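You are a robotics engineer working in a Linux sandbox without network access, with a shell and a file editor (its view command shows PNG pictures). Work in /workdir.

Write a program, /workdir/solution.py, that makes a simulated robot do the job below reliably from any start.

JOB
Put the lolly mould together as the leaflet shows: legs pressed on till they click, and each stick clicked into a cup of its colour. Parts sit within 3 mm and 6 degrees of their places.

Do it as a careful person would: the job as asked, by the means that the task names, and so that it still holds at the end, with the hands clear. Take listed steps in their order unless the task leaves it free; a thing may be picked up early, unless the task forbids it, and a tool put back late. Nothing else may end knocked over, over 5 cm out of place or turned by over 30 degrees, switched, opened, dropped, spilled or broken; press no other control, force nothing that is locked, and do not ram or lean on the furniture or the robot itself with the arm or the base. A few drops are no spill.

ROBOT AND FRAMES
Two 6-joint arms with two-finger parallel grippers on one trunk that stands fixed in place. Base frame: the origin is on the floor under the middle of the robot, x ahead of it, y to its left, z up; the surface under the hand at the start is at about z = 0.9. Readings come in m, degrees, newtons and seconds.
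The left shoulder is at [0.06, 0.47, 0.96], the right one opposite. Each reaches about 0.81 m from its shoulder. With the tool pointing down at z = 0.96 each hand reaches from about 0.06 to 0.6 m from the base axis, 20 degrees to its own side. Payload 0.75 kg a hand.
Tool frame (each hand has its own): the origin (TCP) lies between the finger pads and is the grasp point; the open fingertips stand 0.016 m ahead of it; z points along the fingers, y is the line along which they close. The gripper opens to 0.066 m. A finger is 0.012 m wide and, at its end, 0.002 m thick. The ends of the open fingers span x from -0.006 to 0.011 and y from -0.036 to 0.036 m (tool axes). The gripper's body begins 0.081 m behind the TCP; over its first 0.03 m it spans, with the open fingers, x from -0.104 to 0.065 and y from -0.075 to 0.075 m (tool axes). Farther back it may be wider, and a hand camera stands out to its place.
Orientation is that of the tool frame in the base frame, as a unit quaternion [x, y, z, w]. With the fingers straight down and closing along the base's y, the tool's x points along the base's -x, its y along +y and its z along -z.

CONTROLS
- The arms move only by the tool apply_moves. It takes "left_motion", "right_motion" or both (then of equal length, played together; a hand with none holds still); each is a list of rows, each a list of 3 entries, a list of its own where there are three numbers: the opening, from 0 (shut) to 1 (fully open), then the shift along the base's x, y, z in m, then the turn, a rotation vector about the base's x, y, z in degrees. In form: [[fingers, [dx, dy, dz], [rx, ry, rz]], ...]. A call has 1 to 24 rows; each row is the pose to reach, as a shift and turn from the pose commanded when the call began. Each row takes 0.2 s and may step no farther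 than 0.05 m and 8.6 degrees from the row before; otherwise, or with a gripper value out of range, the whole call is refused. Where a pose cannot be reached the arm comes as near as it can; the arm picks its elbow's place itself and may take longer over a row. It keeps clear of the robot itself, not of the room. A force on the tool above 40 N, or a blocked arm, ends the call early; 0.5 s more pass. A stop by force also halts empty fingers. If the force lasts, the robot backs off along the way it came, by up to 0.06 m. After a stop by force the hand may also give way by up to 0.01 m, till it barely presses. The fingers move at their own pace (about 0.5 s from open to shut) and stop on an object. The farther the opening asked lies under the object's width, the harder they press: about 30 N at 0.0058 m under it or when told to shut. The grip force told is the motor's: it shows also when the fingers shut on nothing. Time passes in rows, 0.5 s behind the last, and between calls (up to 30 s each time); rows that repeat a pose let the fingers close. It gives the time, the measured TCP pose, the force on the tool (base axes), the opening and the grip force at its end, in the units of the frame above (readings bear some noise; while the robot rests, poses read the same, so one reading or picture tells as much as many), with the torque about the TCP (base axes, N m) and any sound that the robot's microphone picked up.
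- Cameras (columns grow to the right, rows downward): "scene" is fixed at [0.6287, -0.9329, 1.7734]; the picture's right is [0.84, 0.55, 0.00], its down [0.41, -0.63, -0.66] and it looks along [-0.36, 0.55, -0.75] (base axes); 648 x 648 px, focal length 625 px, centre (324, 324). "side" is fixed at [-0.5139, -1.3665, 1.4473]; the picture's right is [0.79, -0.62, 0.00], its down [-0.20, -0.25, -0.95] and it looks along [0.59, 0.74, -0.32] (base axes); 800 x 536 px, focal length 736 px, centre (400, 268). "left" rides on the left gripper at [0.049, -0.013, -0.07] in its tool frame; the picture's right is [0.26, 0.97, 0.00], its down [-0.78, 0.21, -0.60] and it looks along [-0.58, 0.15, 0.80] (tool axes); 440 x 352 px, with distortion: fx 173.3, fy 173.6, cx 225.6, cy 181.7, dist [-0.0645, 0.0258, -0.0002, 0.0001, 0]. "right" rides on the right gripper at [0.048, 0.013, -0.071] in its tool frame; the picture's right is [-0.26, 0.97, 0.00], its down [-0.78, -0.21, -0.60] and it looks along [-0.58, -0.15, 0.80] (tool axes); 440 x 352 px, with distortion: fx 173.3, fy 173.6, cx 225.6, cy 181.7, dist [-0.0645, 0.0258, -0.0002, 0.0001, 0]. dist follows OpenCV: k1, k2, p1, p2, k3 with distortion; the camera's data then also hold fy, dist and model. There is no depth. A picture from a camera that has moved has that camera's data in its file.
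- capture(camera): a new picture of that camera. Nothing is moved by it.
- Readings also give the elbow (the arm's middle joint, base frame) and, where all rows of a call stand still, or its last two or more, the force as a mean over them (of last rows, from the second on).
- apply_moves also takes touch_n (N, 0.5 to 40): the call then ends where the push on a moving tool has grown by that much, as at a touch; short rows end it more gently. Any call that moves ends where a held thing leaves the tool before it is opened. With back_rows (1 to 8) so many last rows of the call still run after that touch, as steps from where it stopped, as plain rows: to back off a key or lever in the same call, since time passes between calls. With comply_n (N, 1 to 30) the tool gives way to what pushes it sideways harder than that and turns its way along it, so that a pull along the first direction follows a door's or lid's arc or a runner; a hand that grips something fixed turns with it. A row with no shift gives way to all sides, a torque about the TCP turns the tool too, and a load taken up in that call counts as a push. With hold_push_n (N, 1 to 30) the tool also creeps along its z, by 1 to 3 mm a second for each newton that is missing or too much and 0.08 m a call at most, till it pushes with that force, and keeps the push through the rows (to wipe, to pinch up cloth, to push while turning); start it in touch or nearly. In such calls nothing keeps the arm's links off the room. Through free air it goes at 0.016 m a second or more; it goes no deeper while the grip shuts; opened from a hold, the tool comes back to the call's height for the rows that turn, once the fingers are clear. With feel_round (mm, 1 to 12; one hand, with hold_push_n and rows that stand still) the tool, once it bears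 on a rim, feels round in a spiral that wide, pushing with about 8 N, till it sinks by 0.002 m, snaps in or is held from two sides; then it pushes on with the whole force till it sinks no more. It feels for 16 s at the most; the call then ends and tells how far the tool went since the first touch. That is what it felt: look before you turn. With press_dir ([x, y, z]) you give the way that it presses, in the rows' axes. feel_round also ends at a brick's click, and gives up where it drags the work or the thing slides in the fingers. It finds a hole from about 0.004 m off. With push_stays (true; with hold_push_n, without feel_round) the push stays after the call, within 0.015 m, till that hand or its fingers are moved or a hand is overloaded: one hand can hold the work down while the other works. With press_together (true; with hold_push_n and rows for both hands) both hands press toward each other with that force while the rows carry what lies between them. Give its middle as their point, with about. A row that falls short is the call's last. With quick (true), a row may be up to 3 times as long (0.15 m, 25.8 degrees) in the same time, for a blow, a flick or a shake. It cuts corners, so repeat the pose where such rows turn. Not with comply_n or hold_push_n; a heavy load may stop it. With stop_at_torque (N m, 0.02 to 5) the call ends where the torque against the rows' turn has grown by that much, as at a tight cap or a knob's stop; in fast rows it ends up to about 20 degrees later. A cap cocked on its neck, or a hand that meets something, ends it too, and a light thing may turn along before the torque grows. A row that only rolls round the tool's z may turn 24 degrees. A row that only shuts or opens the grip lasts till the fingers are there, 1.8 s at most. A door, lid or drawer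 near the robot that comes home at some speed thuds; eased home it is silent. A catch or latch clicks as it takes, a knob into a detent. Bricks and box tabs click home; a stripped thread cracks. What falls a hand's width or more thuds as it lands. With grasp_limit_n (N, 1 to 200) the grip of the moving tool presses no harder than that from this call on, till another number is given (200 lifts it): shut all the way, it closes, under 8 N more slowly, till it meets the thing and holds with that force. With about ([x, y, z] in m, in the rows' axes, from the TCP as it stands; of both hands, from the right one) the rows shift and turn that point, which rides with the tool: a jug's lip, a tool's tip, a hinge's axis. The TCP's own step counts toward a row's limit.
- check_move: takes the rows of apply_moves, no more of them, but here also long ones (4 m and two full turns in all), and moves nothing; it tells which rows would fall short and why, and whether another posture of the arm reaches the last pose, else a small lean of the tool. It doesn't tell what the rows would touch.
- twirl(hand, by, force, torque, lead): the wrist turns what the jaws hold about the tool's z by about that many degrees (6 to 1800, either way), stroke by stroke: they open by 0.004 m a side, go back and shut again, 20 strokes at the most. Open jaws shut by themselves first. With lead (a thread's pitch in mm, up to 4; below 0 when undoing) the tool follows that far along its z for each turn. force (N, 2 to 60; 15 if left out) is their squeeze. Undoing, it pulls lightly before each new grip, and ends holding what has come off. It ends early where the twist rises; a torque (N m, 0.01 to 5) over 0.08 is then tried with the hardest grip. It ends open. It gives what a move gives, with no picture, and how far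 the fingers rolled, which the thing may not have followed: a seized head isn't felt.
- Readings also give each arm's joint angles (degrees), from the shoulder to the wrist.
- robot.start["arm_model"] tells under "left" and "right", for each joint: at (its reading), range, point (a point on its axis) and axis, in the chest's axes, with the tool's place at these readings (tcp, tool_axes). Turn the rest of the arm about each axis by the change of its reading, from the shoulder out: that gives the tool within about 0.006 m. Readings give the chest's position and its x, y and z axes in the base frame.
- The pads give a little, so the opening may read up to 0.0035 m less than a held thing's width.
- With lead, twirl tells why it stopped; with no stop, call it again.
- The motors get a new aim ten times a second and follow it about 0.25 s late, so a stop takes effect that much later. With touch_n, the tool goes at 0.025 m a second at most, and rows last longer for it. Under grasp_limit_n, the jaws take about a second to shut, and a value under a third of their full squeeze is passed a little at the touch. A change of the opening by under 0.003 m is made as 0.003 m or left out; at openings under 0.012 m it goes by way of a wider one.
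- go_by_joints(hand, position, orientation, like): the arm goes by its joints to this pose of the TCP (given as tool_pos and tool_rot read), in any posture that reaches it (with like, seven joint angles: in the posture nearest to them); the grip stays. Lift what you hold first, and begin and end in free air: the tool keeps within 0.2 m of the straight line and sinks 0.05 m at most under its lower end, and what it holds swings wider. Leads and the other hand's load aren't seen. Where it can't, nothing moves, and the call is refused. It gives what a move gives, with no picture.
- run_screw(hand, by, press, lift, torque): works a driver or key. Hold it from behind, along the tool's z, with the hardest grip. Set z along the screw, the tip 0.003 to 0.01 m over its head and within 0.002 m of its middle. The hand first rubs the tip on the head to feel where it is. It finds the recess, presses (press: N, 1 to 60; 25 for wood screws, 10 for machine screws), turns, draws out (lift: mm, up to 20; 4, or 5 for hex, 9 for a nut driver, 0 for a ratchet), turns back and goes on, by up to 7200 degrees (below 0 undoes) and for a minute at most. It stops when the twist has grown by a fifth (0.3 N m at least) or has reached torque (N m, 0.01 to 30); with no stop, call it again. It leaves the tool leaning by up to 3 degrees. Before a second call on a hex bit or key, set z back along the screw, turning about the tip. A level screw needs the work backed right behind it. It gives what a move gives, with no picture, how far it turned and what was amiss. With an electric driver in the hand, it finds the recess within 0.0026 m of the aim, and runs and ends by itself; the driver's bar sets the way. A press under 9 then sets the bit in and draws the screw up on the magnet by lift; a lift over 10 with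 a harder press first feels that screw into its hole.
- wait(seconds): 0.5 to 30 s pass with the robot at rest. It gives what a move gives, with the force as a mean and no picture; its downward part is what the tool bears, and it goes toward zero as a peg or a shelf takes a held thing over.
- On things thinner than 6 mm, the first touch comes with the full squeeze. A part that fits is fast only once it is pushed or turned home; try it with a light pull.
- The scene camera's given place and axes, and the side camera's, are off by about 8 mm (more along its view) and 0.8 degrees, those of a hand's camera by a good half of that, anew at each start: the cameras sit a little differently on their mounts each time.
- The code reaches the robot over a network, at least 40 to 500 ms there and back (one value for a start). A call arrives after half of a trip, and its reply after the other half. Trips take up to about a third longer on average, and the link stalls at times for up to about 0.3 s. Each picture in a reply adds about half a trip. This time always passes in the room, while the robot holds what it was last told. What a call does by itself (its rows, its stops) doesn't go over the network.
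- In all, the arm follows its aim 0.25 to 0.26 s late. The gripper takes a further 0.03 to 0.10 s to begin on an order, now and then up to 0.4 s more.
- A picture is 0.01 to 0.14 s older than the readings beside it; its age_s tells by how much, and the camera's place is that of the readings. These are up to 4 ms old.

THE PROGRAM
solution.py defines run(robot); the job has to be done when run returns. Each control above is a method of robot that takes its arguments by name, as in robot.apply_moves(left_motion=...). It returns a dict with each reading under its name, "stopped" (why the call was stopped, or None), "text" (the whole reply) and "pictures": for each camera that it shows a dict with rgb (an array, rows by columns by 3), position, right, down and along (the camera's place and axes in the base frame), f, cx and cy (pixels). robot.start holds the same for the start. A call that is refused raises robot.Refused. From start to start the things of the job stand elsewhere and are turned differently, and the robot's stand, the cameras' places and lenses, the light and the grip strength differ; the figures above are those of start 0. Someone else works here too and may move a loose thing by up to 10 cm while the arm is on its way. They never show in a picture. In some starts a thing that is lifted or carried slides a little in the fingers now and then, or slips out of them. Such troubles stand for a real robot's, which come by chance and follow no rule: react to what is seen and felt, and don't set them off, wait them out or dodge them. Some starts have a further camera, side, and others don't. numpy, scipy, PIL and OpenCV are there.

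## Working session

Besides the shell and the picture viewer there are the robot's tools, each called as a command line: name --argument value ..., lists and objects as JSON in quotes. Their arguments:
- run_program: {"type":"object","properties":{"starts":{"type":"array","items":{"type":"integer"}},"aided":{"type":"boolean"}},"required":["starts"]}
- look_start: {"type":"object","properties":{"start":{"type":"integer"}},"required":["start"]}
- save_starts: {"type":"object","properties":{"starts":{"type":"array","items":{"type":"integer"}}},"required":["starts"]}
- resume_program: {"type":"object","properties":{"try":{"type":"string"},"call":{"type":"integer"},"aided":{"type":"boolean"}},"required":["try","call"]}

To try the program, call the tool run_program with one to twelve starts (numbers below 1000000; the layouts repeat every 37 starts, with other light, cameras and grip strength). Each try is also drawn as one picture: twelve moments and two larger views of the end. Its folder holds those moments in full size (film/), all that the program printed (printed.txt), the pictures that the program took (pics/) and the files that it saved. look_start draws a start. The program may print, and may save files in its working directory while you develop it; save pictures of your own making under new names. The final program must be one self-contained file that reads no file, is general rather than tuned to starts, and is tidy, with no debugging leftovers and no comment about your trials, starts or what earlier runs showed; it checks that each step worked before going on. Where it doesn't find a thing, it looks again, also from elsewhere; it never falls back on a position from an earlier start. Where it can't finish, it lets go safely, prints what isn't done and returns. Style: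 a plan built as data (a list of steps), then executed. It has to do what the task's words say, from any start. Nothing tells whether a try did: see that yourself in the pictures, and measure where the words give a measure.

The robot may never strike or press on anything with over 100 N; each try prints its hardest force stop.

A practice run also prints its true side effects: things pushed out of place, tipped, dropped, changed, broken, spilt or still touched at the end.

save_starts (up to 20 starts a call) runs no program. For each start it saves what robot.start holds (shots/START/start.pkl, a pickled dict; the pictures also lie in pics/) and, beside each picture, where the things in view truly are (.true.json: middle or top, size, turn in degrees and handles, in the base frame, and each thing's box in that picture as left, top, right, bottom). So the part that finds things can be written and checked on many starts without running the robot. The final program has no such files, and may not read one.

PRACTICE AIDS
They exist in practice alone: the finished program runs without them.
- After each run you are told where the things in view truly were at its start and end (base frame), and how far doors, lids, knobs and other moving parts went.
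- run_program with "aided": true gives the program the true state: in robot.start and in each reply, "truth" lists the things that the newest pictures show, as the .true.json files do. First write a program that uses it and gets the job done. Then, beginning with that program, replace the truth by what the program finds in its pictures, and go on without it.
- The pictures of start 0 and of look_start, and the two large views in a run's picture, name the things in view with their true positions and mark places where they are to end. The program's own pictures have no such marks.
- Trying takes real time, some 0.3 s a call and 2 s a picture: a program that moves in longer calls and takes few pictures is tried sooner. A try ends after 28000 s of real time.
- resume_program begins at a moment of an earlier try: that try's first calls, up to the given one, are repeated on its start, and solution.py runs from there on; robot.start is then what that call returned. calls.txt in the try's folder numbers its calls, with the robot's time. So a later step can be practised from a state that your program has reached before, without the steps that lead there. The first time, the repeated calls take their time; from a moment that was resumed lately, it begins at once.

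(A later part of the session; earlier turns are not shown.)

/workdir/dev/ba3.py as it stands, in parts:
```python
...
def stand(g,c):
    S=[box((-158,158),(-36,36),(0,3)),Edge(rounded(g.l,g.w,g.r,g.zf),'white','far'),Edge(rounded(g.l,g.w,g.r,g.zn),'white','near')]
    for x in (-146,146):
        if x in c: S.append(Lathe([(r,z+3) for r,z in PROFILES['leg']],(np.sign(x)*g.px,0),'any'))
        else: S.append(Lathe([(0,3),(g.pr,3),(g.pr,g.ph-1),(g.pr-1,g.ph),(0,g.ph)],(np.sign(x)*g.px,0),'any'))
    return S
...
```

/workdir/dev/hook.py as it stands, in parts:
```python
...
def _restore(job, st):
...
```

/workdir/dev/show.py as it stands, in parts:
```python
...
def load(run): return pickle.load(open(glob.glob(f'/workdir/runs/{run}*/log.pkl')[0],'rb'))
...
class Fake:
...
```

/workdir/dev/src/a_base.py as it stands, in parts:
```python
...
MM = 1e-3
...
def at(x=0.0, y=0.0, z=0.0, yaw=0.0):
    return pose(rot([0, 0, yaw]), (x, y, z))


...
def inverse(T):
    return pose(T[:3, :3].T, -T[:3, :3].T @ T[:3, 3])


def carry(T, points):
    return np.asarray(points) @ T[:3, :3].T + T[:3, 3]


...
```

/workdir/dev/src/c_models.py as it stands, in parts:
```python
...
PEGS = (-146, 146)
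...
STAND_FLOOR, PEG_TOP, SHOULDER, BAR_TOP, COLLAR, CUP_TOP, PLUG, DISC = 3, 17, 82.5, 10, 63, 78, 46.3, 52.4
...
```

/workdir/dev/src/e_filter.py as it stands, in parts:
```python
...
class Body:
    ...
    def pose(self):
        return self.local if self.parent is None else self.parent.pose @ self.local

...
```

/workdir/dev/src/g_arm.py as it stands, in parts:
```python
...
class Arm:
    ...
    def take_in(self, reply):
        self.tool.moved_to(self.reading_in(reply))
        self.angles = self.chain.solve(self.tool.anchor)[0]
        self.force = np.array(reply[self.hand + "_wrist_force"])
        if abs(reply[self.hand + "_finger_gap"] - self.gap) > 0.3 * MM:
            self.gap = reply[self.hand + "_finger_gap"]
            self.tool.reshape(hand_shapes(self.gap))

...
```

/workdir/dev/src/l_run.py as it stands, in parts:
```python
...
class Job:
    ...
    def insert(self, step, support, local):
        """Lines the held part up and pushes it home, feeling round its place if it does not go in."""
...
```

View /workdir/v/a.png

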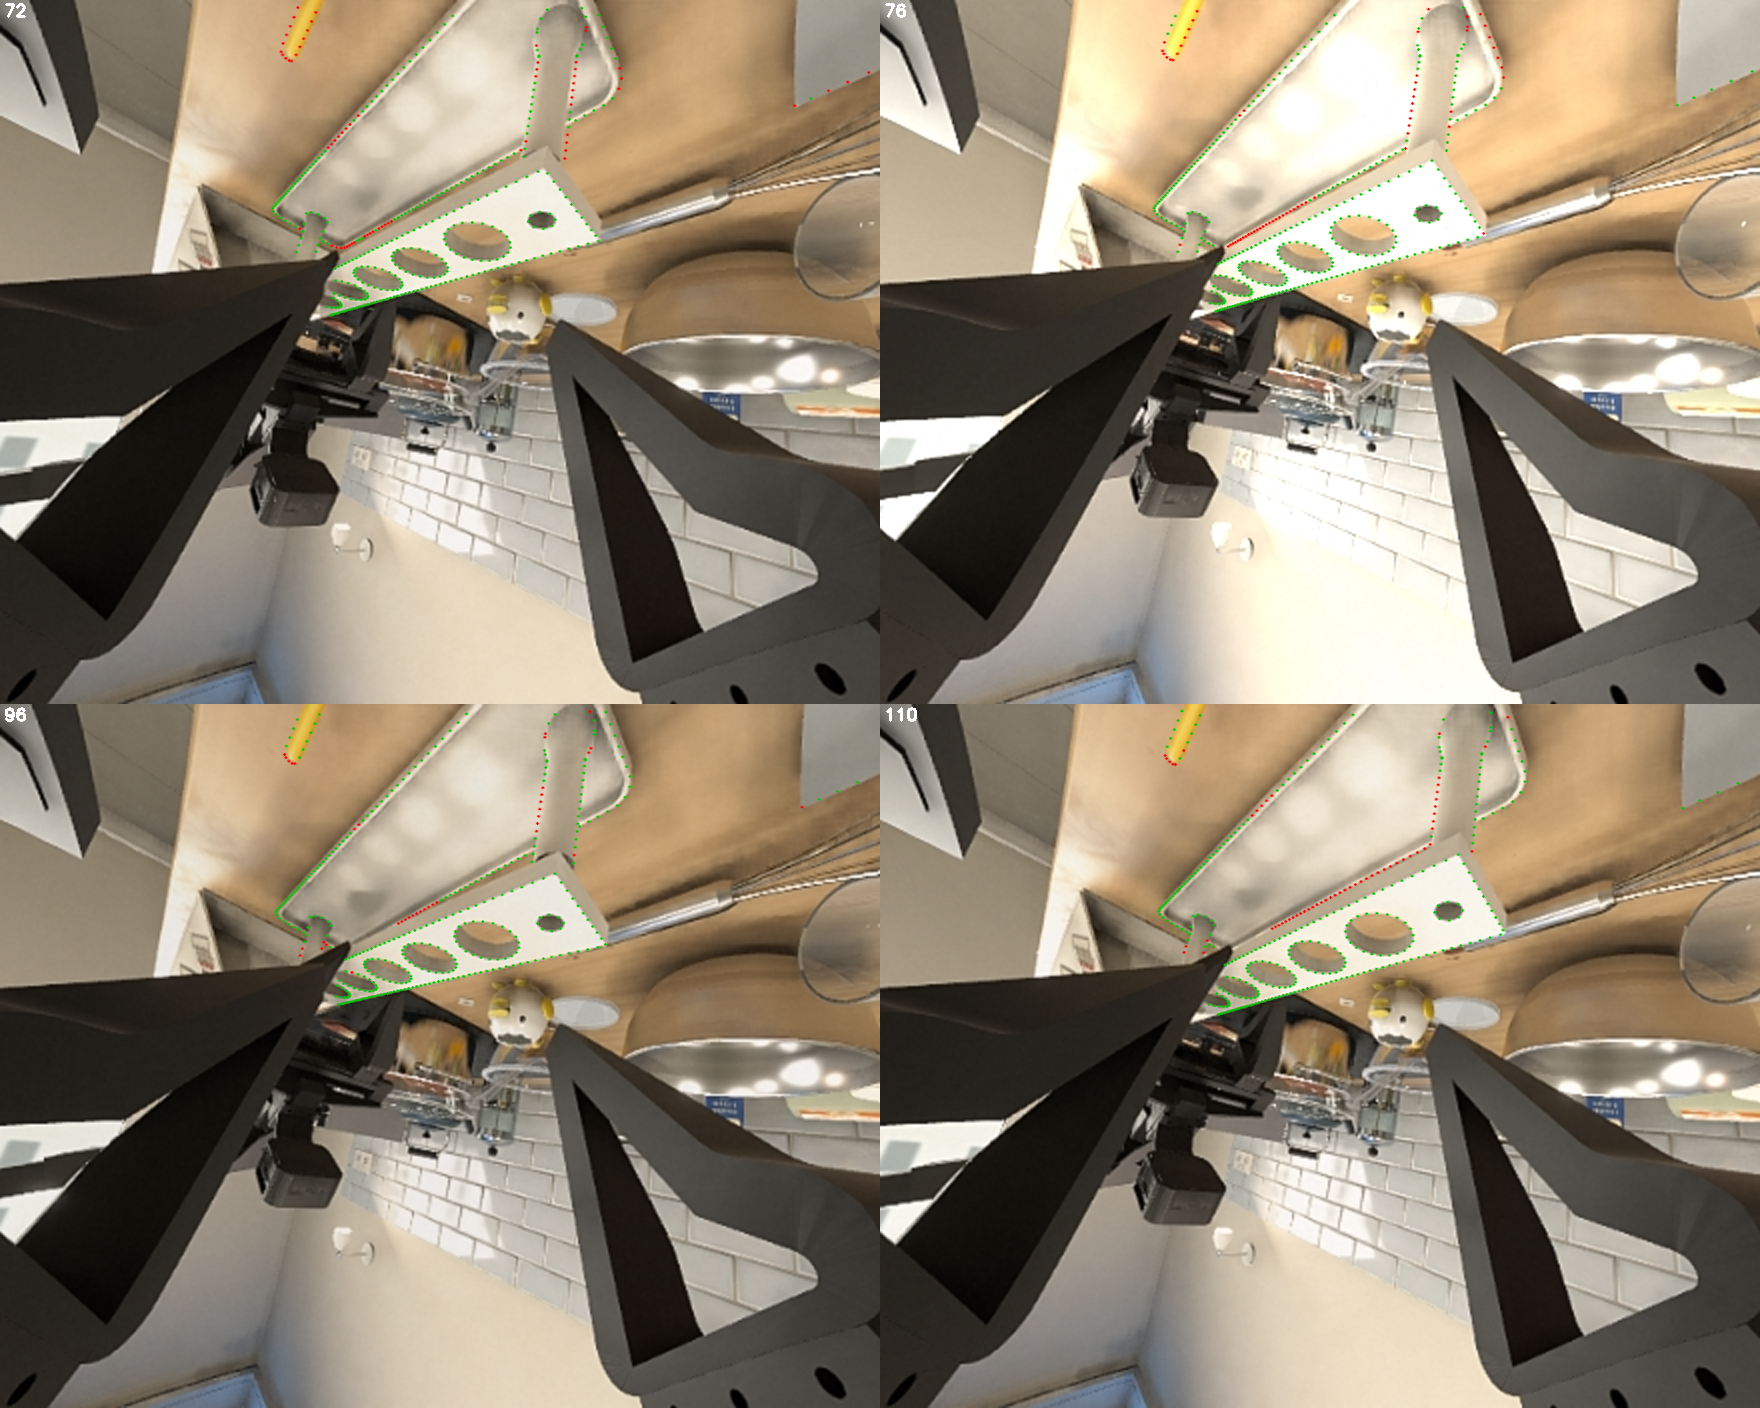

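```bash
cd /workdir/dev; cat cmp.py; cat t_sig.py; python3 cmp.py 008_start5 65 122 | cut -c1-220 | head -60
```

```text
"cmp.py RUN from to: estimate minus truth (mm) at each look"
from show import *
NAME={'stand':'mould stand','bar':'holder bar','cup':'lolly cup','stick':'lolly stick','leg':'stand leg'}
H={'stand':17,'bar':10,'cup':78,'stick':95,'leg':98}
def diff(b,truth):
    c=carry(b.pose,[0,0,H[b.kind]*MM/2]); ts=[t for t in truth if t['name']==NAME[b.kind]]
    if not ts: return None
    t=min(ts,key=lambda t:np.linalg.norm(c-t['centre'])); d=(c-t['centre'])/MM
    if np.linalg.norm(d)>30: return None
    x='%s%s'%(b.kind[:3],d)
    if b.kind in('stand','bar'): x+='y%+.1f'%((yaw_of(b.pose)/DEG-t['yaw']+90)%180-90)
    if b.kind!='stand': x+='t%.1f/%.1f'%(angle_between(b.pose[:3,2],UP)/DEG,t['tilt'])
    return x
if __name__=='__main__':
    np.set_printoptions(precision=1,suppress=True,floatmode='fixed',sign='+')
    L=load(sys.argv[1]); a,b=int(sys.argv[2]),int(sys.argv[3])
    for e in L:
        if e['kind']=='capture' and a<=e['n']<=b:
            W=job_at(L,e['n'],True).world; arm=W.arms[HANDS.index(e['kw']['camera'])]
            near=min((p for p in W.parts if p.known and p.kind!='bar'),key=lambda p:np.linalg.norm(carry(p.pose,[0,0,.07])-arm.tool.pose[:3,3]),default=W.bar)
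            print(e['n'],arm.hand[0],'*' if arm.held else ' ',' '.join(filter(None,[diff(x,e['reply']['truth']) for x in (W.stand,W.bar,near) if x.known])),'cam',arm.camera.local[:3,3]/MM)
"t_sig.py RUN: filter sigma and true error of held part relative to its support, at looks just before pushes"
from cmp import *
np.set_printoptions(precision=1,suppress=True,floatmode='fixed',sign='+')
for run in sys.argv[1:]:
  L=load(run); last=None
  for e in L:
    if e['kind']=='capture' and e['kw']['camera']=='right': last=e
    if e['kind']=='state' and e['tag']=='pushed':
        W=job_at(L,last['n'],True).world; p=W.right.held
        if p.kind=='bar': continue
        sup={'leg':W.stand,'cup':W.bar}.get(p.kind) or min((c for c in W.seated if c.kind=='cup'),key=lambda c:np.linalg.norm(c.pose[:2,3]-p.pose[:2,3]))
        pt=carry(p.pose,[0,0,{'leg':0,'cup':.06,'stick':.046}[p.kind]]); J=p.jacobian()-sup.jacobian(); G=J[3:]+np.cross(J[:3].T,pt).T
        sig=np.sqrt(np.diag(G@W.estimate.cov@G.T))/MM
        def err(b,pt):
            c=carry(b.pose,[0,0,H[b.kind]*MM/2]); ts=[t for t in last['reply']['truth'] if t['name']==NAME[b.kind]]
            if not ts: return np.full(3,np.nan)
            t=min(ts,key=lambda t:np.linalg.norm(c-t['centre'])); d=c-t['centre']
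            if b.kind in('stand','bar'): d=d+np.cross(UP*((yaw_of(b.pose)/DEG-t['yaw']+90)%180-90)*DEG,pt-c)
            return d/MM
        T=inverse(p.local)
        print(run,last['n'],p.kind,'lean %.0f'%np.degrees(np.arccos(-T[2,2])),'head %.0f'%(np.degrees(np.arctan2(W.right.tool.pose[1,2],W.right.tool.pose[0,2]))),'sig',sig,'err',err(p,pt)-err(sup,pt))
68 r * sta[-1.8 +1.9 +0.8]y-0.4 bar[-2.2 -1.0 -0.9]y+0.4t0.1/0.0 leg[-2.3 +1.9 -1.0]t0.1/0.0 cam [+50.7 +18.5 -76.1]
69 l   sta[-2.2 +2.9 +0.8]y-0.4 bar[-1.5 -0.7 -0.6]y+0.2t0.7/0.0 leg[-0.6 +2.2 -0.4]t0.4/0.0 cam [+47.7  -9.3 -71.8]
71 r * sta[-2.1 +2.9 +0.8]y-0.4 bar[-2.0 -0.2 +0.1]y-0.5t0.5/0.0 leg[-2.8 +2.8 -0.9]t0.1/0.0 cam [+50.7 +18.5 -76.1]
72 l   sta[-2.3 +2.7 +0.8]y-0.5 bar[-2.0 +0.1 -0.3]y-0.5t0.5/0.0 leg[-0.8 +1.8 -0.5]t0.4/0.0 cam [+47.7  -9.3 -71.8]
75 r * sta[-2.3 +1.7 +0.8]y-0.5 bar[-1.6 -0.3 -0.5]y-0.7t1.1/1.0 leg[-3.9 +1.7 -0.9]t0.1/0.0 cam [+50.7 +18.5 -76.1]
76 l   sta[-2.1 +1.8 +0.8]y-0.4 bar[-1.5 -0.2 -0.2]y-0.7t1.1/1.0 leg[-1.8 +0.5 -0.5]t0.5/0.0 cam [+47.7  -9.3 -71.8]
78 r * sta[-2.2 +1.8 +0.8]y-0.4 bar[-2.3 -0.1 -0.4]y-0.5t0.3/1.0 leg[-3.5 +1.8 -0.9]t0.1/0.0 cam [+50.7 +18.5 -76.1]
79 l   sta[-2.4 +2.7 +0.8]y-0.8 bar[-2.2 -0.3 -0.3]y-0.5t0.2/1.0 leg[-1.3 +1.4 -0.5]t0.5/0.0 cam [+47.7  -9.3 -71.8]
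85 r * sta[-3.4 +0.7 +0.8]y-0.7 bar[-1.7 -0.2 -0.5]y-0.2t0.9/1.0 leg[-5.4 +0.8 -0.8]t0.0/0.0 cam [+50.7 +18.5 -76.1]
86 l   sta[-2.1 +0.4 +0.8]y-0.9 bar[-1.7 +0.1 -0.2]y-0.2t1.1/1.0 leg[-0.4 -0.8 -0.5]t0.5/0.0 cam [+47.7  -9.3 -71.8]
88 r * sta[-2.1 +2.4 +0.8]y-0.9 bar[-1.6 +0.2 -0.3]y-0.8t0.8/1.0 leg[-3.6 +2.6 -0.8]t0.0/0.0 cam [+50.7 +18.5 -76.1]
89 l   sta[-2.6 +2.3 +0.8]y-0.7 bar[-1.8 +0.1 -0.4]y-0.8t0.7/1.0 leg[-0.6 +0.9 -0.5]t0.5/0.0 cam [+47.7  -9.3 -71.8]
95 r * sta[-3.6 -0.7 +0.8]y-0.7 bar[-1.9 -0.1 +0.1]y-0.0t3.6/3.0 leg[-4.4 -0.6 -0.8]t0.0/0.0 cam [+50.7 +18.5 -76.1]
96 l   sta[-3.2 +0.3 +0.8]y-0.8 bar[-1.9 -0.2 +0.4]y-0.2t3.6/3.0 leg[-0.7 -1.1 -0.5]t0.5/0.0 cam [+47.7  -9.3 -71.8]
98 r * sta[-2.2 -1.7 +0.8]y-0.9 bar[-2.0 +0.2 -0.2]y-0.7t0.8/1.0 leg[-0.7 -3.1 -0.5]t0.5/0.0 cam [+50.7 +18.5 -76.1]
99 l   sta[-2.6 +0.3 +0.8]y-0.9 bar[-1.9 -0.8 +0.4]y-0.7t1.2/1.0 leg[-0.9 -1.0 -0.5]t0.6/0.0 cam [+47.7  -9.3 -71.8]
101 r * sta[-3.6 -0.7 +0.8]y-0.9 bar[-1.6 -0.5 +0.6]y-0.2t1.4/2.0 leg[-1.9 -2.0 -0.5]t0.6/0.0 cam [+50.7 +18.5 -76.1]
102 l   sta[-2.6 +0.8 +0.8]y-1.1 bar[-1.8 -0.3 +0.4]y-0.2t1.4/2.0 leg[-1.2 -0.6 -0.5]t0.6/0.0 cam [+47.7  -9.3 -71.8]
104 r * sta[-2.6 +0.7 +0.8]y-1.2 bar[-2.3 +0.5 +0.7]y-0.4t0.4/1.0 leg[-3.4 +1.1 -0.9]t0.1/0.0 cam [+50.7 +18.5 -76.1]
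105 l   sta[-2.0 +1.1 +0.8]y-1.1 bar[-2.0 +1.5 +0.5]y-0.1t0.2/1.0 leg[-0.7 -0.3 -0.5]t0.6/0.0 cam [+47.7  -9.3 -71.8]
109 r * sta[-4.0 -1.9 +0.8]y-1.1 bar[-3.0 -0.4 -1.0]y-0.4t1.0/1.0 leg[-1.7 -3.3 -0.5]t0.6/0.0 cam [+50.7 +18.5 -76.1]
110 l   sta[-3.1 +1.0 +0.8]y-1.1 bar[-2.5 +0.2 -0.6]y-0.6t1.0/2.0 leg[-0.7 -0.3 -0.5]t0.6/0.0 cam [+47.7  -9.3 -71.8]
112 r * sta[-3.0 +1.0 +0.8]y-1.1 bar[-2.9 +0.1 -0.1]y+0.0t2.1/3.0 leg[-4.8 +1.4 -0.9]t0.1/0.0 cam [+50.7 +18.5 -76.1]
113 l   sta[-3.7 +0.9 +0.8]y-1.2 bar[-2.8 -0.7 -0.7]y+0.0t2.6/3.0 leg[-2.1 -0.5 -0.5]t0.6/0.0 cam [+47.7  -9.3 -71.8]
117 r * sta[-3.7 -0.1 +0.8]y-0.2 bar[-1.8 -0.1 +0.5]y-0.4t0.6/1.0 leg[-3.7 +0.3 -0.9]t0.1/0.0 cam [+50.7 +18.5 -76.1]
118 l   sta[-4.0 +0.3 +0.8]y-0.7 bar[-2.3 -0.3 -0.1]y-0.4t0.5/0.0 leg[-1.2 -0.1 -0.5]t0.6/0.0 cam [+47.7  -9.3 -71.8]
122 r   sta[-3.5 +0.8 +0.8]y-0.1 bar[-2.3 +0.1 -0.9]y-0.4t0.3/0.0 leg[-3.1 +1.2 -0.9]t0.1/0.0 cam [+50.7 +18.5 -76.1]
```

```bash
cd /workdir/dev; grep -v "stops so far" ../runs/008_start5/trace.txt | awk '$1>=269 && $1<=305' | cut -c1-210; python3 cmp.py 008_start5 276 304 | cut -c1-170
```

```text
 269   577    watch r kit 0.97/160/0.5 bar 0.96/104/2.1 stand 0.67/27/1.2 cup 0.91/46/1.7 err [-1.2  0.6 -0. ] [ 0.6 -0.8  3.6] 
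 269   577    off 1.9 up 0.5 tilt 1.4 [-0.4 -1.8  0.5]
 269   577 FETCH pink stick at -110 mm real 1482
 269   577  take right pink stick lean 66 w 15 [415.7 184.4 903.3]
 271   586    watch r kit 0.96/273/0.8 stick 0.97/103/1.3 err [1.6 0.8 0. ] [  1.6 -10.    6.5] 
 272   589    glide r miss [ 1.7 -0.7 -3.3] [-0.3 -0.  -0. ] F [ -4.8 -12.8   1.3]
 273   590    glide r miss [ 1.8 -0.8 -1.9] [-0.3  0.3 -0.3] F [ 4.1  8.6 -1.9]
 274   592    glide r miss [-0.9  1.3  2.1] [-0.  -0.4  0.3] F [ 6.  15.8 -2. ]
 275   594    grip r gap 13.4 F [3.9 8.8 0.3]
 276   596    glide r miss [-1.7 -0.4 -0.5] [-0.   0.5  0.2] F [-0.4 -0.8 -5.1]
 276   596 SEAT pink stick at -110 mm
 278   602    watch r stick 0.80/128/0.7 err [ 2.   1.  -0.9] [ 2.7 -3.3  5.2]  held [ 0.3 -0.6 -0.8] [ 2.  -0.2  1.3]
 278   602    off 2.1 up 67.9 tilt 1.2 [ 2.1 -0.3 67.9]
 279   607    glide r miss [ 1.6 -0.8  0.1] [-0.3 -0.1 -0.1] F [-0.5  1.6  2.7]
 280   607    watch r bar 0.98/62/0.9 stick 0.77/95/0.9 cup 1.00/30/2.6 err [ 2.   0.5 -0.4] [ 1.9 -5.8  6.1]  held [ 0.3 -0.6 -0.7] [ 2.2 -0.2  1.1]
 280   607    off 4.7 up 12.6 tilt 0.8 [ 3.2 -3.4 12.6]
 281   610    glide r miss [ 0.5 -0.8 -1.3] [-0.   0.  -0.1] F [-3.3 -5.5 -1.2]
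 281   610    off 0.9 up 11.7 tilt 0.1 [ 0.4 -0.8 11.7]
 282   612    glide r miss [0.2 1.5 0.6] [ 0.2 -0.2 -0.1] F [0.8 0.6 2.7]
 282   612    off 1.8 up 4.6 tilt 0.3 [0.5 1.7 4.6]
 283   614    press (24,) F [ 2.5  1.9 27.1] pos [ 413.2 -237.5 1053.3]
 284   616    press (27,) F [ 2.2  2.2 24.3] pos [ 404.8 -236.8 1037.2]
 285   618 !! FAILED the right arm stopped: stopped in row 7 (right hand): the force on the tool passed its limit at 48 N (the readings are from after the stop); the commanded pose is now the measured one
 286   620    press (0,) F [-0.9 -2.1  1.6] pos [ 402.  -237.4 1038.2]
 286   620   PUSHED stick False
 287   622    glide r miss [-1.6  1.2 -4.1] [-0.3  0.6 -0. ] F [-1.1  0.7  0.4]
 288   622    watch r bar 0.93/75/2.0 stick 0.40/102/1.3! cup 0.94/16/2.4 err [ 2.2  0.6 -0.7] [ 2.  -5.2  5.1]  held [ 0.3 -0.6 -0.7] [ 2.2 -0.2  1.1]
 288   622    off 14.7 up 8.7 tilt 1.3 [-14.3   3.4   8.7]
 289   625    glide r miss [-0.2 -0.  -0.8] [-0.1  0.2  0.2] F [ 2.8  6.  -0.3]
 290   625    watch r bar 0.96/71/2.0 stick 0.30/93/0.4! cup 0.48/21/0.8! err [ 2.   0.4 -0.3] [ 1.8 -5.5  5.1]  held [ 0.3 -0.6 -0.7] [ 2.2 -0.2  1.1]
 290   625    off 10.7 up 12.1 tilt 0.1 [-10.7   0.4  12.1]
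 291   628    glide r miss [-0.5  0.1 -1.1] [-0.5  0.3 -0.1] F [-5.2 -4.4 -0.8]
 292   628    watch r bar 0.99/71/1.7 stick 0.79/64/4.4 cup 0.55/36/0.9! err [ 2.   0.4 -0.3] [ 2.  -5.5  5.2]  held [  0.8 -27.1  -1. ] [-17.    0.3 -12.5]
 292   628 !! FAILED the pink stick has slid in the fingers
 292   628    off 22.3 up 44.0 tilt 26.4 [21.2 -6.9 44. ]
 293   632    glide r miss [ 1.2  0.  -0.4] [-0.3  0.   0.3] F [ 0.2  0.7 -4.8]
 294   633    grip r gap 13.0 F [ 0.3 -0.7 -4.3]
 294   633 FETCH pink stick at -110 mm real 1684
 294   633 SEAT pink stick at -110 mm
 296   637    watch r bar 1.00/62/0.9 stand 0.00/7/0.0! stick 0.90/80/1.7 cup 0.82/38/1.6 err [ 0.5  1.5 -0.3] [ 4.6 -2.   5.6]  held [ 0.1 -3.2 -0.2] [2.9 0.2 0.7]
 296   637    off 1.0 up 63.2 tilt 2.9 [-0.1 -1.  63.2]
 297   640    glide r miss [ 0.7 -0.3  0.9] [-0.2 -0.1 -0.1] F [0.6 1.4 3. ]
 298   640    watch r bar 0.94/84/1.8 stand 0.88/16/1.7 stick 0.85/50/1.1 cup 0.84/43/1.5 err [ 1.1  1.9 -0.4] [ 2.2 -1.8  4.8]  held [ 0.1 -2.3 -0.1] [2.7 0.2 0.3]
 298   640    off 1.4 up 15.4 tilt 1.3 [ 1.1 -0.7 15.4]
 299   642    glide r miss [ 0.2 -0.   0.4] [ 0.   0.2 -0.2] F [6.  4.3 1.1]
 299   642    off 0.0 up 13.4 tilt 0.2 [-0.  -0.  13.4]
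 300   644    glide r miss [-0.6  0.1 -0.9] [ 0.2 -0.2 -0.1] F [ 1.2 -0.2  3.3]
 300   644    off 0.5 up 3.1 tilt 0.3 [-0.4  0.4  3.1]
 301   646    press (24,) F [ 4.5  1.1 18.5] pos [ 448.  -249.8 1035.7]
 302   648    press (27,) F [ 6.3  3.2 26.9] pos [ 445.5 -249.4 1034.3]
 303   650    press (0,) F [0.5 1.1 2.3] pos [ 446.2 -249.5 1035.3]
 303   650   PUSHED stick True
 304   652    grip r gap 28.6 F [0.8 1.1 2.1]
 305   653    glide r miss [ 0.9 -0.7 -0.6] [ 0.4 -0.2  0.1] F [-0.5 -0.1 -4.7]
 305   653 FETCH yellow stick at -66 mm real 1768
 305   653  take left yellow stick lean 70 w 39 [ 321.1 -115.5  935.6]
278 r * sta[-1.9 +3.7 +0.6]y+0.3 bar[-1.1 +4.1 -0.5]y+0.4t0.1/0.0 sti[+0.3 +3.6 -1.7]t1.2/1.0 cam [+50.6 +18.5 -75.9]
280 r * sta[-2.2 +4.1 +0.6]y+0.3 bar[-1.4 +4.5 -0.5]y+0.4t0.1/0.0 sti[+0.7 +2.7 -2.2]t0.5/0.0 cam [+50.6 +18.5 -75.9]
288 r * sta[-2.2 +3.4 +0.6]y-0.0 bar[-2.4 +3.9 -0.5]y+0.1t0.1/0.0 sti[-11.4  +5.6 -25.1]t0.8/22.0 cam [+50.6 +18.5 -75.9]
290 r * sta[-2.4 +4.1 +0.6]y-0.2 bar[-2.6 +4.5 -0.5]y-0.1t0.1/0.0 sti[-11.3  +5.5 -25.7]t1.0/22.0 cam [+50.6 +18.5 -75.9]
292 r * sta[-1.9 +3.7 +0.6]y-0.3 bar[-2.2 +4.2 -0.5]y-0.2t0.1/0.0 sti[-0.6 +2.5 +1.8]t27.4/22.0 cam [+50.6 +18.5 -75.8]
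296 r * sta[+0.1 +2.7 +0.6]y-0.2 bar[-0.1 +3.2 -0.5]y-0.1t0.1/0.0 sti[+0.2 +2.5 -2.6]t4.0/4.0 cam [+50.6 +18.5 -75.8]
298 r * sta[-0.8 +2.9 +0.6]y-0.1 bar[-1.1 +3.3 -0.5]y-0.1t0.1/0.0 sti[+0.9 +2.9 -1.2]t0.3/7.0 cam [+50.6 +18.5 -75.8]
```

```bash
cd /workdir/dev; grep -v "stops so far" ../runs/008_start62/trace.txt | awk '$1>=245 && $1<=273' | cut -c1-210; python3 cmp.py 008_start62 245 272 | cut -c1-170
```

```text
 245   591    glide r miss [ 0.9 -3.2 -0.2] [ 0.4 -0.1 -0.8] F [ 0.8 -0.5 -3.1]
 245   591 FETCH teal stick at -22 mm real 1559
 245   591  take right teal stick lean 32 w 15 [351.2  42.4 903.6]
 247   600    watch r kit 0.99/338/0.8 stick 0.98/68/1.7 err [-0.2 -0.4 -0.4] [-1.8 -5.8  0.4] 
 248   603    glide r miss [0.5 1.7 0.9] [ 0.1 -0.2  0.3] F [-5.1 -9.  -1.5]
 249   605    grip r gap 13.6 F [-3.7 -8.4 -0.3]
 250   606    glide r miss [0.9 0.8 1.7] [ 0.2 -0.4  0. ] F [-1.1 -0.5 -4.4]
 250   606 SEAT teal stick at -22 mm
 252   612    watch r bar 0.89/62/0.8 kit 0.00/10/0.0! stick 0.97/93/0.4 cup 0.97/31/1.0 err [-0.5 -0.2 -0.3] [-1.3 -2.7  1.5]  held [-0.  -0.3  0. ] [ 3.2 -0.1 -1.1]
 252   612    off 0.8 up 67.6 tilt 0.7 [ 0.7  0.2 67.6]
 253   616    glide r miss [-0.8  0.7  0.4] [-0.  -0.  -0.1] F [-0.1 -1.1  0.8]
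 254   616    watch r bar 0.80/132/0.7 stick 0.85/67/1.1 cup 0.78/36/0.4 err [-0.3 -0.1 -0.2] [-1.1 -2.6  1.6]  held [-0. -0.  0.] [ 3.3 -0.  -0.9]
 254   616    off 1.0 up 13.1 tilt 0.2 [-0.3  0.9 13.1]
 255   619    glide r miss [-1.7  0.7  1.3] [ 0.  -0.   0.4] F [3.6 3.6 2.3]
 255   619    off 1.8 up 5.3 tilt 0.0 [-1.7  0.7  5.3]
 256   621    press (24,) F [ 2.   0.5 19.6] pos [ 366.5 -352.5 1054.4]
 257   622    press (27,) F [ 5.   0.8 23.9] pos [ 364.6 -352.7 1052.3]
 258   624    press (34,) F [ 4.5  1.3 23.1] pos [ 358.6 -354.  1042.2]
 259   626    press (0,) F [ 1.  -0.2  0.8] pos [ 358.9 -353.9 1042.9]
 259   626   PUSHED stick False
 260   627    glide r miss [-0.7  1.5  0.8] [-0.1 -0.2  0.2] F [-0.2 -1.2 -2.4]
 261   627    watch r bar 0.82/136/1.2 stick 0.78/54/2.0 cup 0.44/47/1.9! err [-0.3  0.  -0.2] [-0.6 -2.1  0.6]  held [ 1.5 -8.3 -0.8] [ -5.8   0.2 -10.9]
 261   627 !! FAILED the teal stick has slid in the fingers
 261   627    off 12.3 up 28.6 tilt 8.5 [12.   2.5 28.6]
 262   632    glide r miss [ 1.1  1.4 -0.9] [ 0.2 -0.1  0.1] F [-3.9 -1.6 -4.4]
 263   633    grip r gap 13.6 F [-4.6 -1.1 -4.3]
 263   633 FETCH teal stick at -22 mm real 1716
 263   633 SEAT teal stick at -22 mm
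 265   635    watch r bar 0.87/123/0.3 stand 0.92/26/1.6 stick 0.92/78/0.8 cup 0.92/36/1.5 err [-0.4 -0.4 -0.3] [-0.1 -1.3  0.7]  held [ 0.1 -0.2 -0. ] [ 0.6  0.1 -1. ]
 265   635    off 2.3 up 66.0 tilt 1.0 [-1.6 -1.7 66. ]
 266   639    glide r miss [-0.2  1.6  1.2] [0.  0.2 0.1] F [1.3 1.1 3. ]
 267   639    watch r bar 0.81/144/0.5 stand 0.87/45/1.6 stick 0.91/51/0.5 cup 0.87/38/1.4 err [-0.2 -0.6 -0.3] [-0.5 -1.5  1.3]  held [ 0.1 -0.1 -0. ] [ 0.6  0.1 -0.9]
 267   639    off 1.5 up 13.5 tilt 0.2 [ 0.4  1.4 13.5]
 268   642    glide r miss [-0.2  0.2  1. ] [ 0.3 -0.1 -0.1] F [3.8 3.  1.6]
 268   642    off 0.7 up 14.0 tilt 0.4 [-0.1  0.7 14. ]
 269   644    glide r miss [ 0.2 -0.  -1.6] [ 0.1 -0.1  0.1] F [1.  0.2 3.9]
 269   644    off 0.3 up 2.4 tilt 0.1 [0.3 0.1 2.4]
 270   646    REPLY None ['heard: snap']
 270   646    press (24,) F [ 4.2 -0.1 20.4] pos [ 370.4 -353.9 1036.7]
 271   647    press (0,) F [1.2 0.4 0. ] pos [ 370.2 -353.9 1036.9]
 271   647   PUSHED stick True
 272   649    grip r gap 29.5 F [2.5 2.8 1.3]
 273   651    glide r miss [-0.2 -2.1 -0.4] [ 0.1  0.1 -0.4] F [ 0.4 -0.6 -2.8]
 273   651 FETCH pink stick at 22 mm real 1772
 273   651  take left pink stick lean 70 w 39 [347.8 222.8 903.9]
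247 r   sta[+2.9 -1.3 +0.8]y-0.4 bar[+3.4 -2.0 +0.0]y-0.3t0.2/0.0 sti[+6.2 -1.5 +0.4]t0.2/0.0 cam [+52.3 +10.3 -73.4]
252 r * sta[+2.2 -0.9 +0.8]y-0.5 bar[+2.7 -1.7 +0.0]y-0.5t0.2/0.0 sti[+2.1 -3.0 -0.3]t0.9/1.0 cam [+52.3 +10.3 -73.4]
254 r * sta[+1.3 -1.3 +0.8]y-0.5 bar[+1.9 -2.1 +0.0]y-0.4t0.2/0.0 sti[+2.5 -1.9 +0.3]t0.1/1.0 cam [+52.3 +10.3 -73.4]
261 r * sta[+1.2 -1.4 +0.8]y-0.0 bar[+0.8 -2.2 +0.0]y+0.0t0.2/0.0 sti[+1.6 -2.5 -0.8]t8.6/8.0 cam [+52.3 +10.3 -73.4]
265 r * sta[+1.3 -1.7 +0.8]y-0.0 bar[+1.0 -2.4 -0.0]y+0.0t0.2/0.0 sti[+0.8 -1.6 +0.3]t1.0/1.0 cam [+52.3 +10.3 -73.4]
267 r * sta[+1.1 -1.7 +0.8]y-0.1 bar[+0.7 -2.4 -0.0]y+0.0t0.2/0.0 sti[+1.0 -2.2 -0.1]t0.2/1.0 cam [+52.3 +10.3 -73.4]
```

```bash
cd /workdir/dev; for r in 006_start5 007_start32 008_start5 008_start62; do echo == $r; grep -v "stops so far" ../runs/$r/trace.txt | grep -E "SEAT|off |press|PUSHED|glide r" | awk '/SEAT/{k=($0~/stick|leg/)} k' | grep -B3 -A3 "press (24" | grep -v "^--" | cut -c1-110 | awk '/SEAT|PUSHED/{print $0; next} /off/{printf "[%s off %s up %s] ", $1,$4,$6} /press/{printf "%s z%s ", $4, $NF} /glide/{printf "Fz%s ", $NF}'; done | cut -c1-220
```

```text
== 006_start5
== 007_start32
[82 off 1.5 up 18.0] Fz3.1] [83 off 1.4 up 7.0] (24,) z985.4] (0,) z985.6]   85   164   PUSHED leg True
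Fz-1.8] [110 off 0.7 up 19.3] Fz2.3] [111 off 1.5 up 5.3] (24,) z976.8] (0,) z976.7]  113   216   PUSHED leg True
Fz1.2] [339 off 0.6 up 11.6] Fz2.1] [340 off 1.8 up 5.3] (24,) z1049.3] (0,) z1049.8]  342   670   PUSHED stick True
Fz-4.3] [365 off 1.3 up 10.2] Fz2.5] [366 off 0.8 up 5.8] (24,) z1053.2] (0,) z1053.5]  368   726   PUSHED stick True
Fz-3.6] [392 off 1.1 up 13.6] Fz2.3] [393 off 1.2 up 4.1] (24,) z1053.6] (0,) z]  395   784   PUSHED stick True
Fz-3.7] [418 off 0.5 up 12.7] Fz2.8] [419 off 1.0 up 2.7] (24,) z1058.8] (0,) z1059.8]  421   842   PUSHED stick True
Fz-4.2] [498 off 0.2 up 13.7] Fz3.3] [499 off 1.2 up 1.9] (24,) z1045.8] (0,) z1045.9]  501   992   PUSHED stick True
Fz1.8] == 008_start5
[18 off 0.6 up 17.6] Fz3.2] [19 off 0.9 up 7.3] (24,) z981.3] (0,) z981.6]   21    61   PUSHED leg True
Fz-1.7] [45 off 0.5 up 20.5] Fz3.2] [46 off 0.4 up 6.4] (24,) z980.7] (0,) z]   48   122   PUSHED leg True
Fz] [281 off 0.9 up 11.7] Fz2.7] [282 off 1.8 up 4.6] (24,) z1053.3] (27,) z1037.2] (0,) z1038.2]  286   620   PUSHED stick False
[299 off 0.0 up 13.4] Fz3.3] [300 off 0.5 up 3.1] (24,) z1035.7] (27,) z1034.3] (0,) z1035.3]  303   650   PUSHED stick True
[326 off 0.8 up 12.5] Fz3.4] [327 off 0.8 up 4.3] (24,) z1055.2] (0,) z1055.9]  329   719   PUSHED stick True
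Fz] [352 off 0.8 up 9.6] Fz2.1] [353 off 0.6 up 4.5] (24,) z1053.6] (0,) z1054.3]  355   788   PUSHED stick True
Fz-2.8] [382 off 0.9 up 11.3] Fz2.6] [383 off 0.5 up 5.4] (24,) z1053.1] (0,) z1053.5]  385   862   PUSHED stick True
Fz-4.7] [409 off 0.9 up 13.7] Fz3.4] [410 off 1.5 up 3.9] (24,) z1054.7] (0,) z1055.4]  412   929   PUSHED stick True
Fz-3.4] [434 off 0.7 up 14.0] Fz-0.2] [435 off 1.0 up 1.1] (24,) z1050.5] (0,) z1052.6]  437   990   PUSHED stick True
Fz-4.5] == 008_start62
[20 off 0.8 up 18.0] Fz2.7] [21 off 0.7 up 7.5] (24,) z983.5] (0,) z983.8]   23    61   PUSHED leg True
Fz-4.2] [46 off 0.4 up 18.6] Fz2.9] [47 off 0.7 up 5.8] (24,) z980.] (0,) z979.9]   49   124   PUSHED leg True
Fz-3.9] [211 off 1.2 up 11.0] Fz3.4] [212 off 1.0 up 4.7] (24,) z1048.4] (0,) z1048.9]  214   491   PUSHED stick True
Fz-4.2] [240 off 0.8 up 12.7] Fz2.2] [241 off 1.8 up 4.0] (24,) z] (0,) z1049.4]  243   588   PUSHED stick True
Fz-3.1] [254 off 1.0 up 13.1] Fz2.3] [255 off 1.8 up 5.3] (24,) z1054.4] (27,) z1052.3] (34,) z1042.2] (0,) z1042.9] [268 off 0.7 up 14.0] Fz3.9] [269 off 0.3 up 2.4] (24,) z1036.7] (0,) z1036.9]  271   647   PUSHED stic
Fz-2.8] [301 off 1.2 up 12.5] Fz3.4] [302 off 2.1 up 3.8] (24,) z1049.3] (0,) z1049.7]  304   730   PUSHED stick True
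Fz-3.3] [320 off 1.3 up 12.5] Fz3.4] [321 off 1.3 up 3.0] (24,) z1047.4] (0,) z1047.8]  323   776   PUSHED stick True
Fz] [337 off 1.1 up 11.9] Fz3.2] [338 off 1.7 up 3.4] (24,) z1045.4] (0,) z1046.1]  340   814   PUSHED stick True
Fz-4.6] grep: ../runs/006_start5/trace.txt: No such file or directory
```

```bash
cd /workdir/dev; cat > /tmp/p1.py <<'E'
import sys; sys.path.insert(0,'/workdir/dev')
from show import *
for run in ['007_start32','008_start5','008_start62']:
    L=load(run); moves=[]
    for e in L:
        if e['kind']=='apply_moves': moves.append(e)
        if e['kind']=='state' and e['tag']=='pushed':
            job=Job(Fake(L[0]['reply'])); _restore=sys.modules['show']._restore; _restore(job,e['state']); W=job.world; p=W.right.held
            if p.kind not in('stick','leg'): continue
            if p.kind=='stick': sup=min((c for c in W.seated if c.kind=='cup'),key=lambda c:np.linalg.norm(c.pose[:2,3]-p.pose[:2,3])); seat=sup.pose@at(z=(CUP_TOP-DISC)*MM)
            else: seat=min((W.stand.pose@at(x*MM,0,STAND_FLOOR*MM) for x in PEGS),key=lambda T:np.linalg.norm(T[:3,3]-p.pose[:3,3]))
            out=[]
            for m in moves[-5:]:
                if 'right_motion' not in m['kw']: continue
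                W.right.take_in(m['reply']); q=carry(p.pose,[0,0,PLUG*MM*(p.kind=='stick')])-carry(seat,[0,0,PLUG*MM*(p.kind=='stick')])
                out.append('%d:(%.1f %.1f|%.1f F%.0f%s)'%(m['n'],q[0]/MM,q[1]/MM,q[2]/MM,m['reply']['right_wrist_force'][2],'*' if 'snap' in m['reply']['text'] else ''))
            print(run[-7:],p.kind,'lean%.0f'%np.degrees(np.arccos(-inverse(p.local)[2,2])),' '.join(out[-4:]))
E
python3 /tmp/p1.py
```

```text
start32 leg lean50 16:(-2.1 -4.1|41.7 F1) 18:(-1.1 0.9|19.7 F2) 20:(0.8 -0.4|17.0 F-2) 21:(4.8 1.3|16.2 F9)
start32 leg lean52 21:(4.3 1.6|17.2 F9) 22:(-0.4 1.2|17.1 F-1) 24:(-0.3 -0.2|19.2 F-0) 25:(3.2 1.4|17.0 F9)
start32 leg lean53 24:(0.0 0.2|19.9 F-0) 25:(3.5 1.8|17.7 F9) 26:(-1.8 0.7|17.7 F1) 28:(1.5 0.9|17.3 F10)
start32 leg lean55 28:(-0.4 0.9|17.7 F10) 29:(-1.6 0.9|18.0 F-0) 31:(2.3 -1.1|18.8 F-0) 32:(7.1 0.4|17.2 F10)
start32 leg lean58 33:(1.0 0.7|18.1 F-2) 35:(-0.6 3.4|18.7 F-0) 36:(-0.2 2.3|18.2 F3) 37:(4.6 3.3|17.7 F10)
start32 leg lean55 64:(-111.8 111.1|172.6 F-7) 66:(-0.4 1.7|41.5 F-0) 68:(-0.7 0.2|18.6 F4) 70:(2.1 0.1|15.8 F8)
start32 leg lean56 74:(2.4 -1.0|21.0 F3) 75:(-2.4 0.0|17.3 F-3) 76:(-0.7 0.8|19.7 F-1) 77:(3.0 1.0|15.0 F9)
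start32 leg lean56 82:(-2.6 -1.6|18.2 F0) 83:(-1.9 1.2|7.2 F3) 84:(-6.1 1.9|1.7 F18*) 85:(-6.5 2.2|1.9 F1)
start32 leg lean42 110:(-0.6 0.4|19.4 F-1) 111:(0.2 -1.4|5.4 F2) 112:(-3.4 -3.9|0.7 F19*) 113:(-4.1 -3.8|0.6 F-1)
start32 stick lean31 339:(0.0 0.4|12.0 F2) 340:(0.5 -1.5|5.7 F2) 341:(-3.8 -2.8|-0.6 F21*) 342:(-3.6 -2.5|-0.0 F1)
start32 stick lean31 365:(-0.5 1.5|10.9 F1) 366:(0.1 -0.4|6.5 F2) 367:(-7.0 -1.7|-1.7 F20*) 368:(-7.1 -1.2|-1.3 F2)
start32 stick lean32 391:(0.0 0.9|14.1 F4) 393:(-1.3 0.9|4.6 F2) 394:(-6.4 -1.1|-0.7 F20*) 395:(-7.1 -0.6|-0.2 F0)
start32 stick lean41 417:(-0.6 -0.6|13.4 F4) 419:(0.4 0.1|3.4 F3) 420:(-3.0 0.3|0.5 F23*) 421:(-3.6 0.0|1.5 F-1)
start32 stick lean48 498:(0.0 -0.1|14.0 F-1) 499:(-0.6 0.5|2.2 F3) 500:(-2.1 -1.2|-0.6 F25*) 501:(-2.2 -1.2|-0.4 F-0)
_start5 leg lean42 17:(-0.3 0.7|17.7 F2) 19:(-0.8 0.6|7.4 F3) 20:(-6.9 7.2|-0.0 F21*) 21:(-7.3 7.3|0.3 F0)
_start5 leg lean33 45:(0.5 -0.0|20.4 F1) 46:(-0.1 0.5|6.3 F3) 47:(-0.9 -3.6|-0.7 F18*) 48:(-1.0 -3.0|-0.4 F3)
_start5 stick lean65 283:(-5.4 2.8|-0.4 F27) 284:(-17.5 6.3|-16.7 F24) 285:(-21.7 8.1|-15.9 F2) 286:(-21.6 8.2|-15.7 F2)
_start5 stick lean37 300:(-0.6 0.2|3.3 F3) 301:(-3.7 0.5|0.1 F18) 302:(-6.8 1.6|-1.3 F27*) 303:(-5.9 1.7|-0.3 F2)
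_start5 stick lean33 326:(-0.5 -0.7|12.8 F-2) 327:(-0.1 0.7|4.5 F3) 328:(-4.0 -0.8|-1.4 F18*) 329:(-3.4 -0.9|-0.7 F-1)
_start5 stick lean31 352:(-0.2 -0.6|9.7 F-4) 353:(-0.2 0.2|4.6 F2) 354:(-6.2 -2.0|-1.9 F19*) 355:(-5.9 -2.0|-1.2 F-1)
_start5 stick lean31 382:(-0.9 0.2|11.3 F-4) 383:(0.0 -0.2|5.4 F3) 384:(-6.9 -0.3|-1.0 F20*) 385:(-6.9 -0.4|-0.6 F-2)
_start5 stick lean41 409:(-0.9 0.4|13.6 F2) 410:(-0.1 -1.5|3.8 F3) 411:(-4.9 -1.7|-0.7 F21*) 412:(-4.9 -1.9|0.0 F1)
_start5 stick lean32 433:(-1.4 -0.8|14.3 F3) 435:(-0.5 -0.7|1.4 F-0) 436:(-1.2 -3.2|-1.6 F19*) 437:(-2.3 -3.7|0.5 F-4)
start62 leg lean33 20:(-0.6 -0.6|18.0 F-2) 21:(0.6 0.4|7.5 F3) 22:(-4.5 10.5|0.5 F16*) 23:(-5.5 10.7|0.8 F-3)
start62 leg lean33 45:(0.5 0.2|18.5 F3) 47:(0.0 0.8|5.7 F3) 48:(-0.2 -6.6|-1.7 F18*) 49:(-0.2 -5.4|-1.8 F4)
start62 stick lean31 211:(-0.9 -0.6|11.4 F-4) 212:(0.2 1.0|5.1 F3) 213:(-5.7 -0.2|-2.4 F17*) 214:(-6.8 0.2|-1.8 F-4)
start62 stick lean64 239:(-1.1 -0.5|12.7 F3) 241:(0.4 -1.5|4.0 F2) 242:(-7.4 1.9|-7.4 F24*) 243:(-6.6 2.5|-7.0 F2)
start62 stick lean32 256:(-6.7 0.1|2.4 F20) 257:(-9.2 -0.0|0.4 F24) 258:(-17.2 -1.5|-9.6 F23) 259:(-16.9 -1.3|-8.9 F1)
start62 stick lean24 268:(-0.1 0.4|14.0 F2) 269:(0.3 0.0|2.5 F4) 270:(-2.6 0.9|-1.9 F20*) 271:(-2.8 0.9|-1.7 F0)
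start62 stick lean32 301:(0.4 -0.9|12.5 F2) 302:(1.6 -0.9|3.8 F3) 303:(-3.5 -0.2|-1.3 F18*) 304:(-2.5 -0.5|-0.9 F1)
start62 stick lean57 320:(-0.2 1.0|12.3 F-3) 321:(1.2 0.1|2.7 F3) 322:(-4.7 0.2|-5.3 F25*) 323:(-4.9 -0.6|-4.9 F-3)
start62 stick lean41 337:(-0.9 0.3|11.9 F2) 338:(1.4 0.4|3.4 F3) 339:(-7.8 2.1|-5.0 F18*) 340:(-6.9 2.0|-4.3 F2)
```

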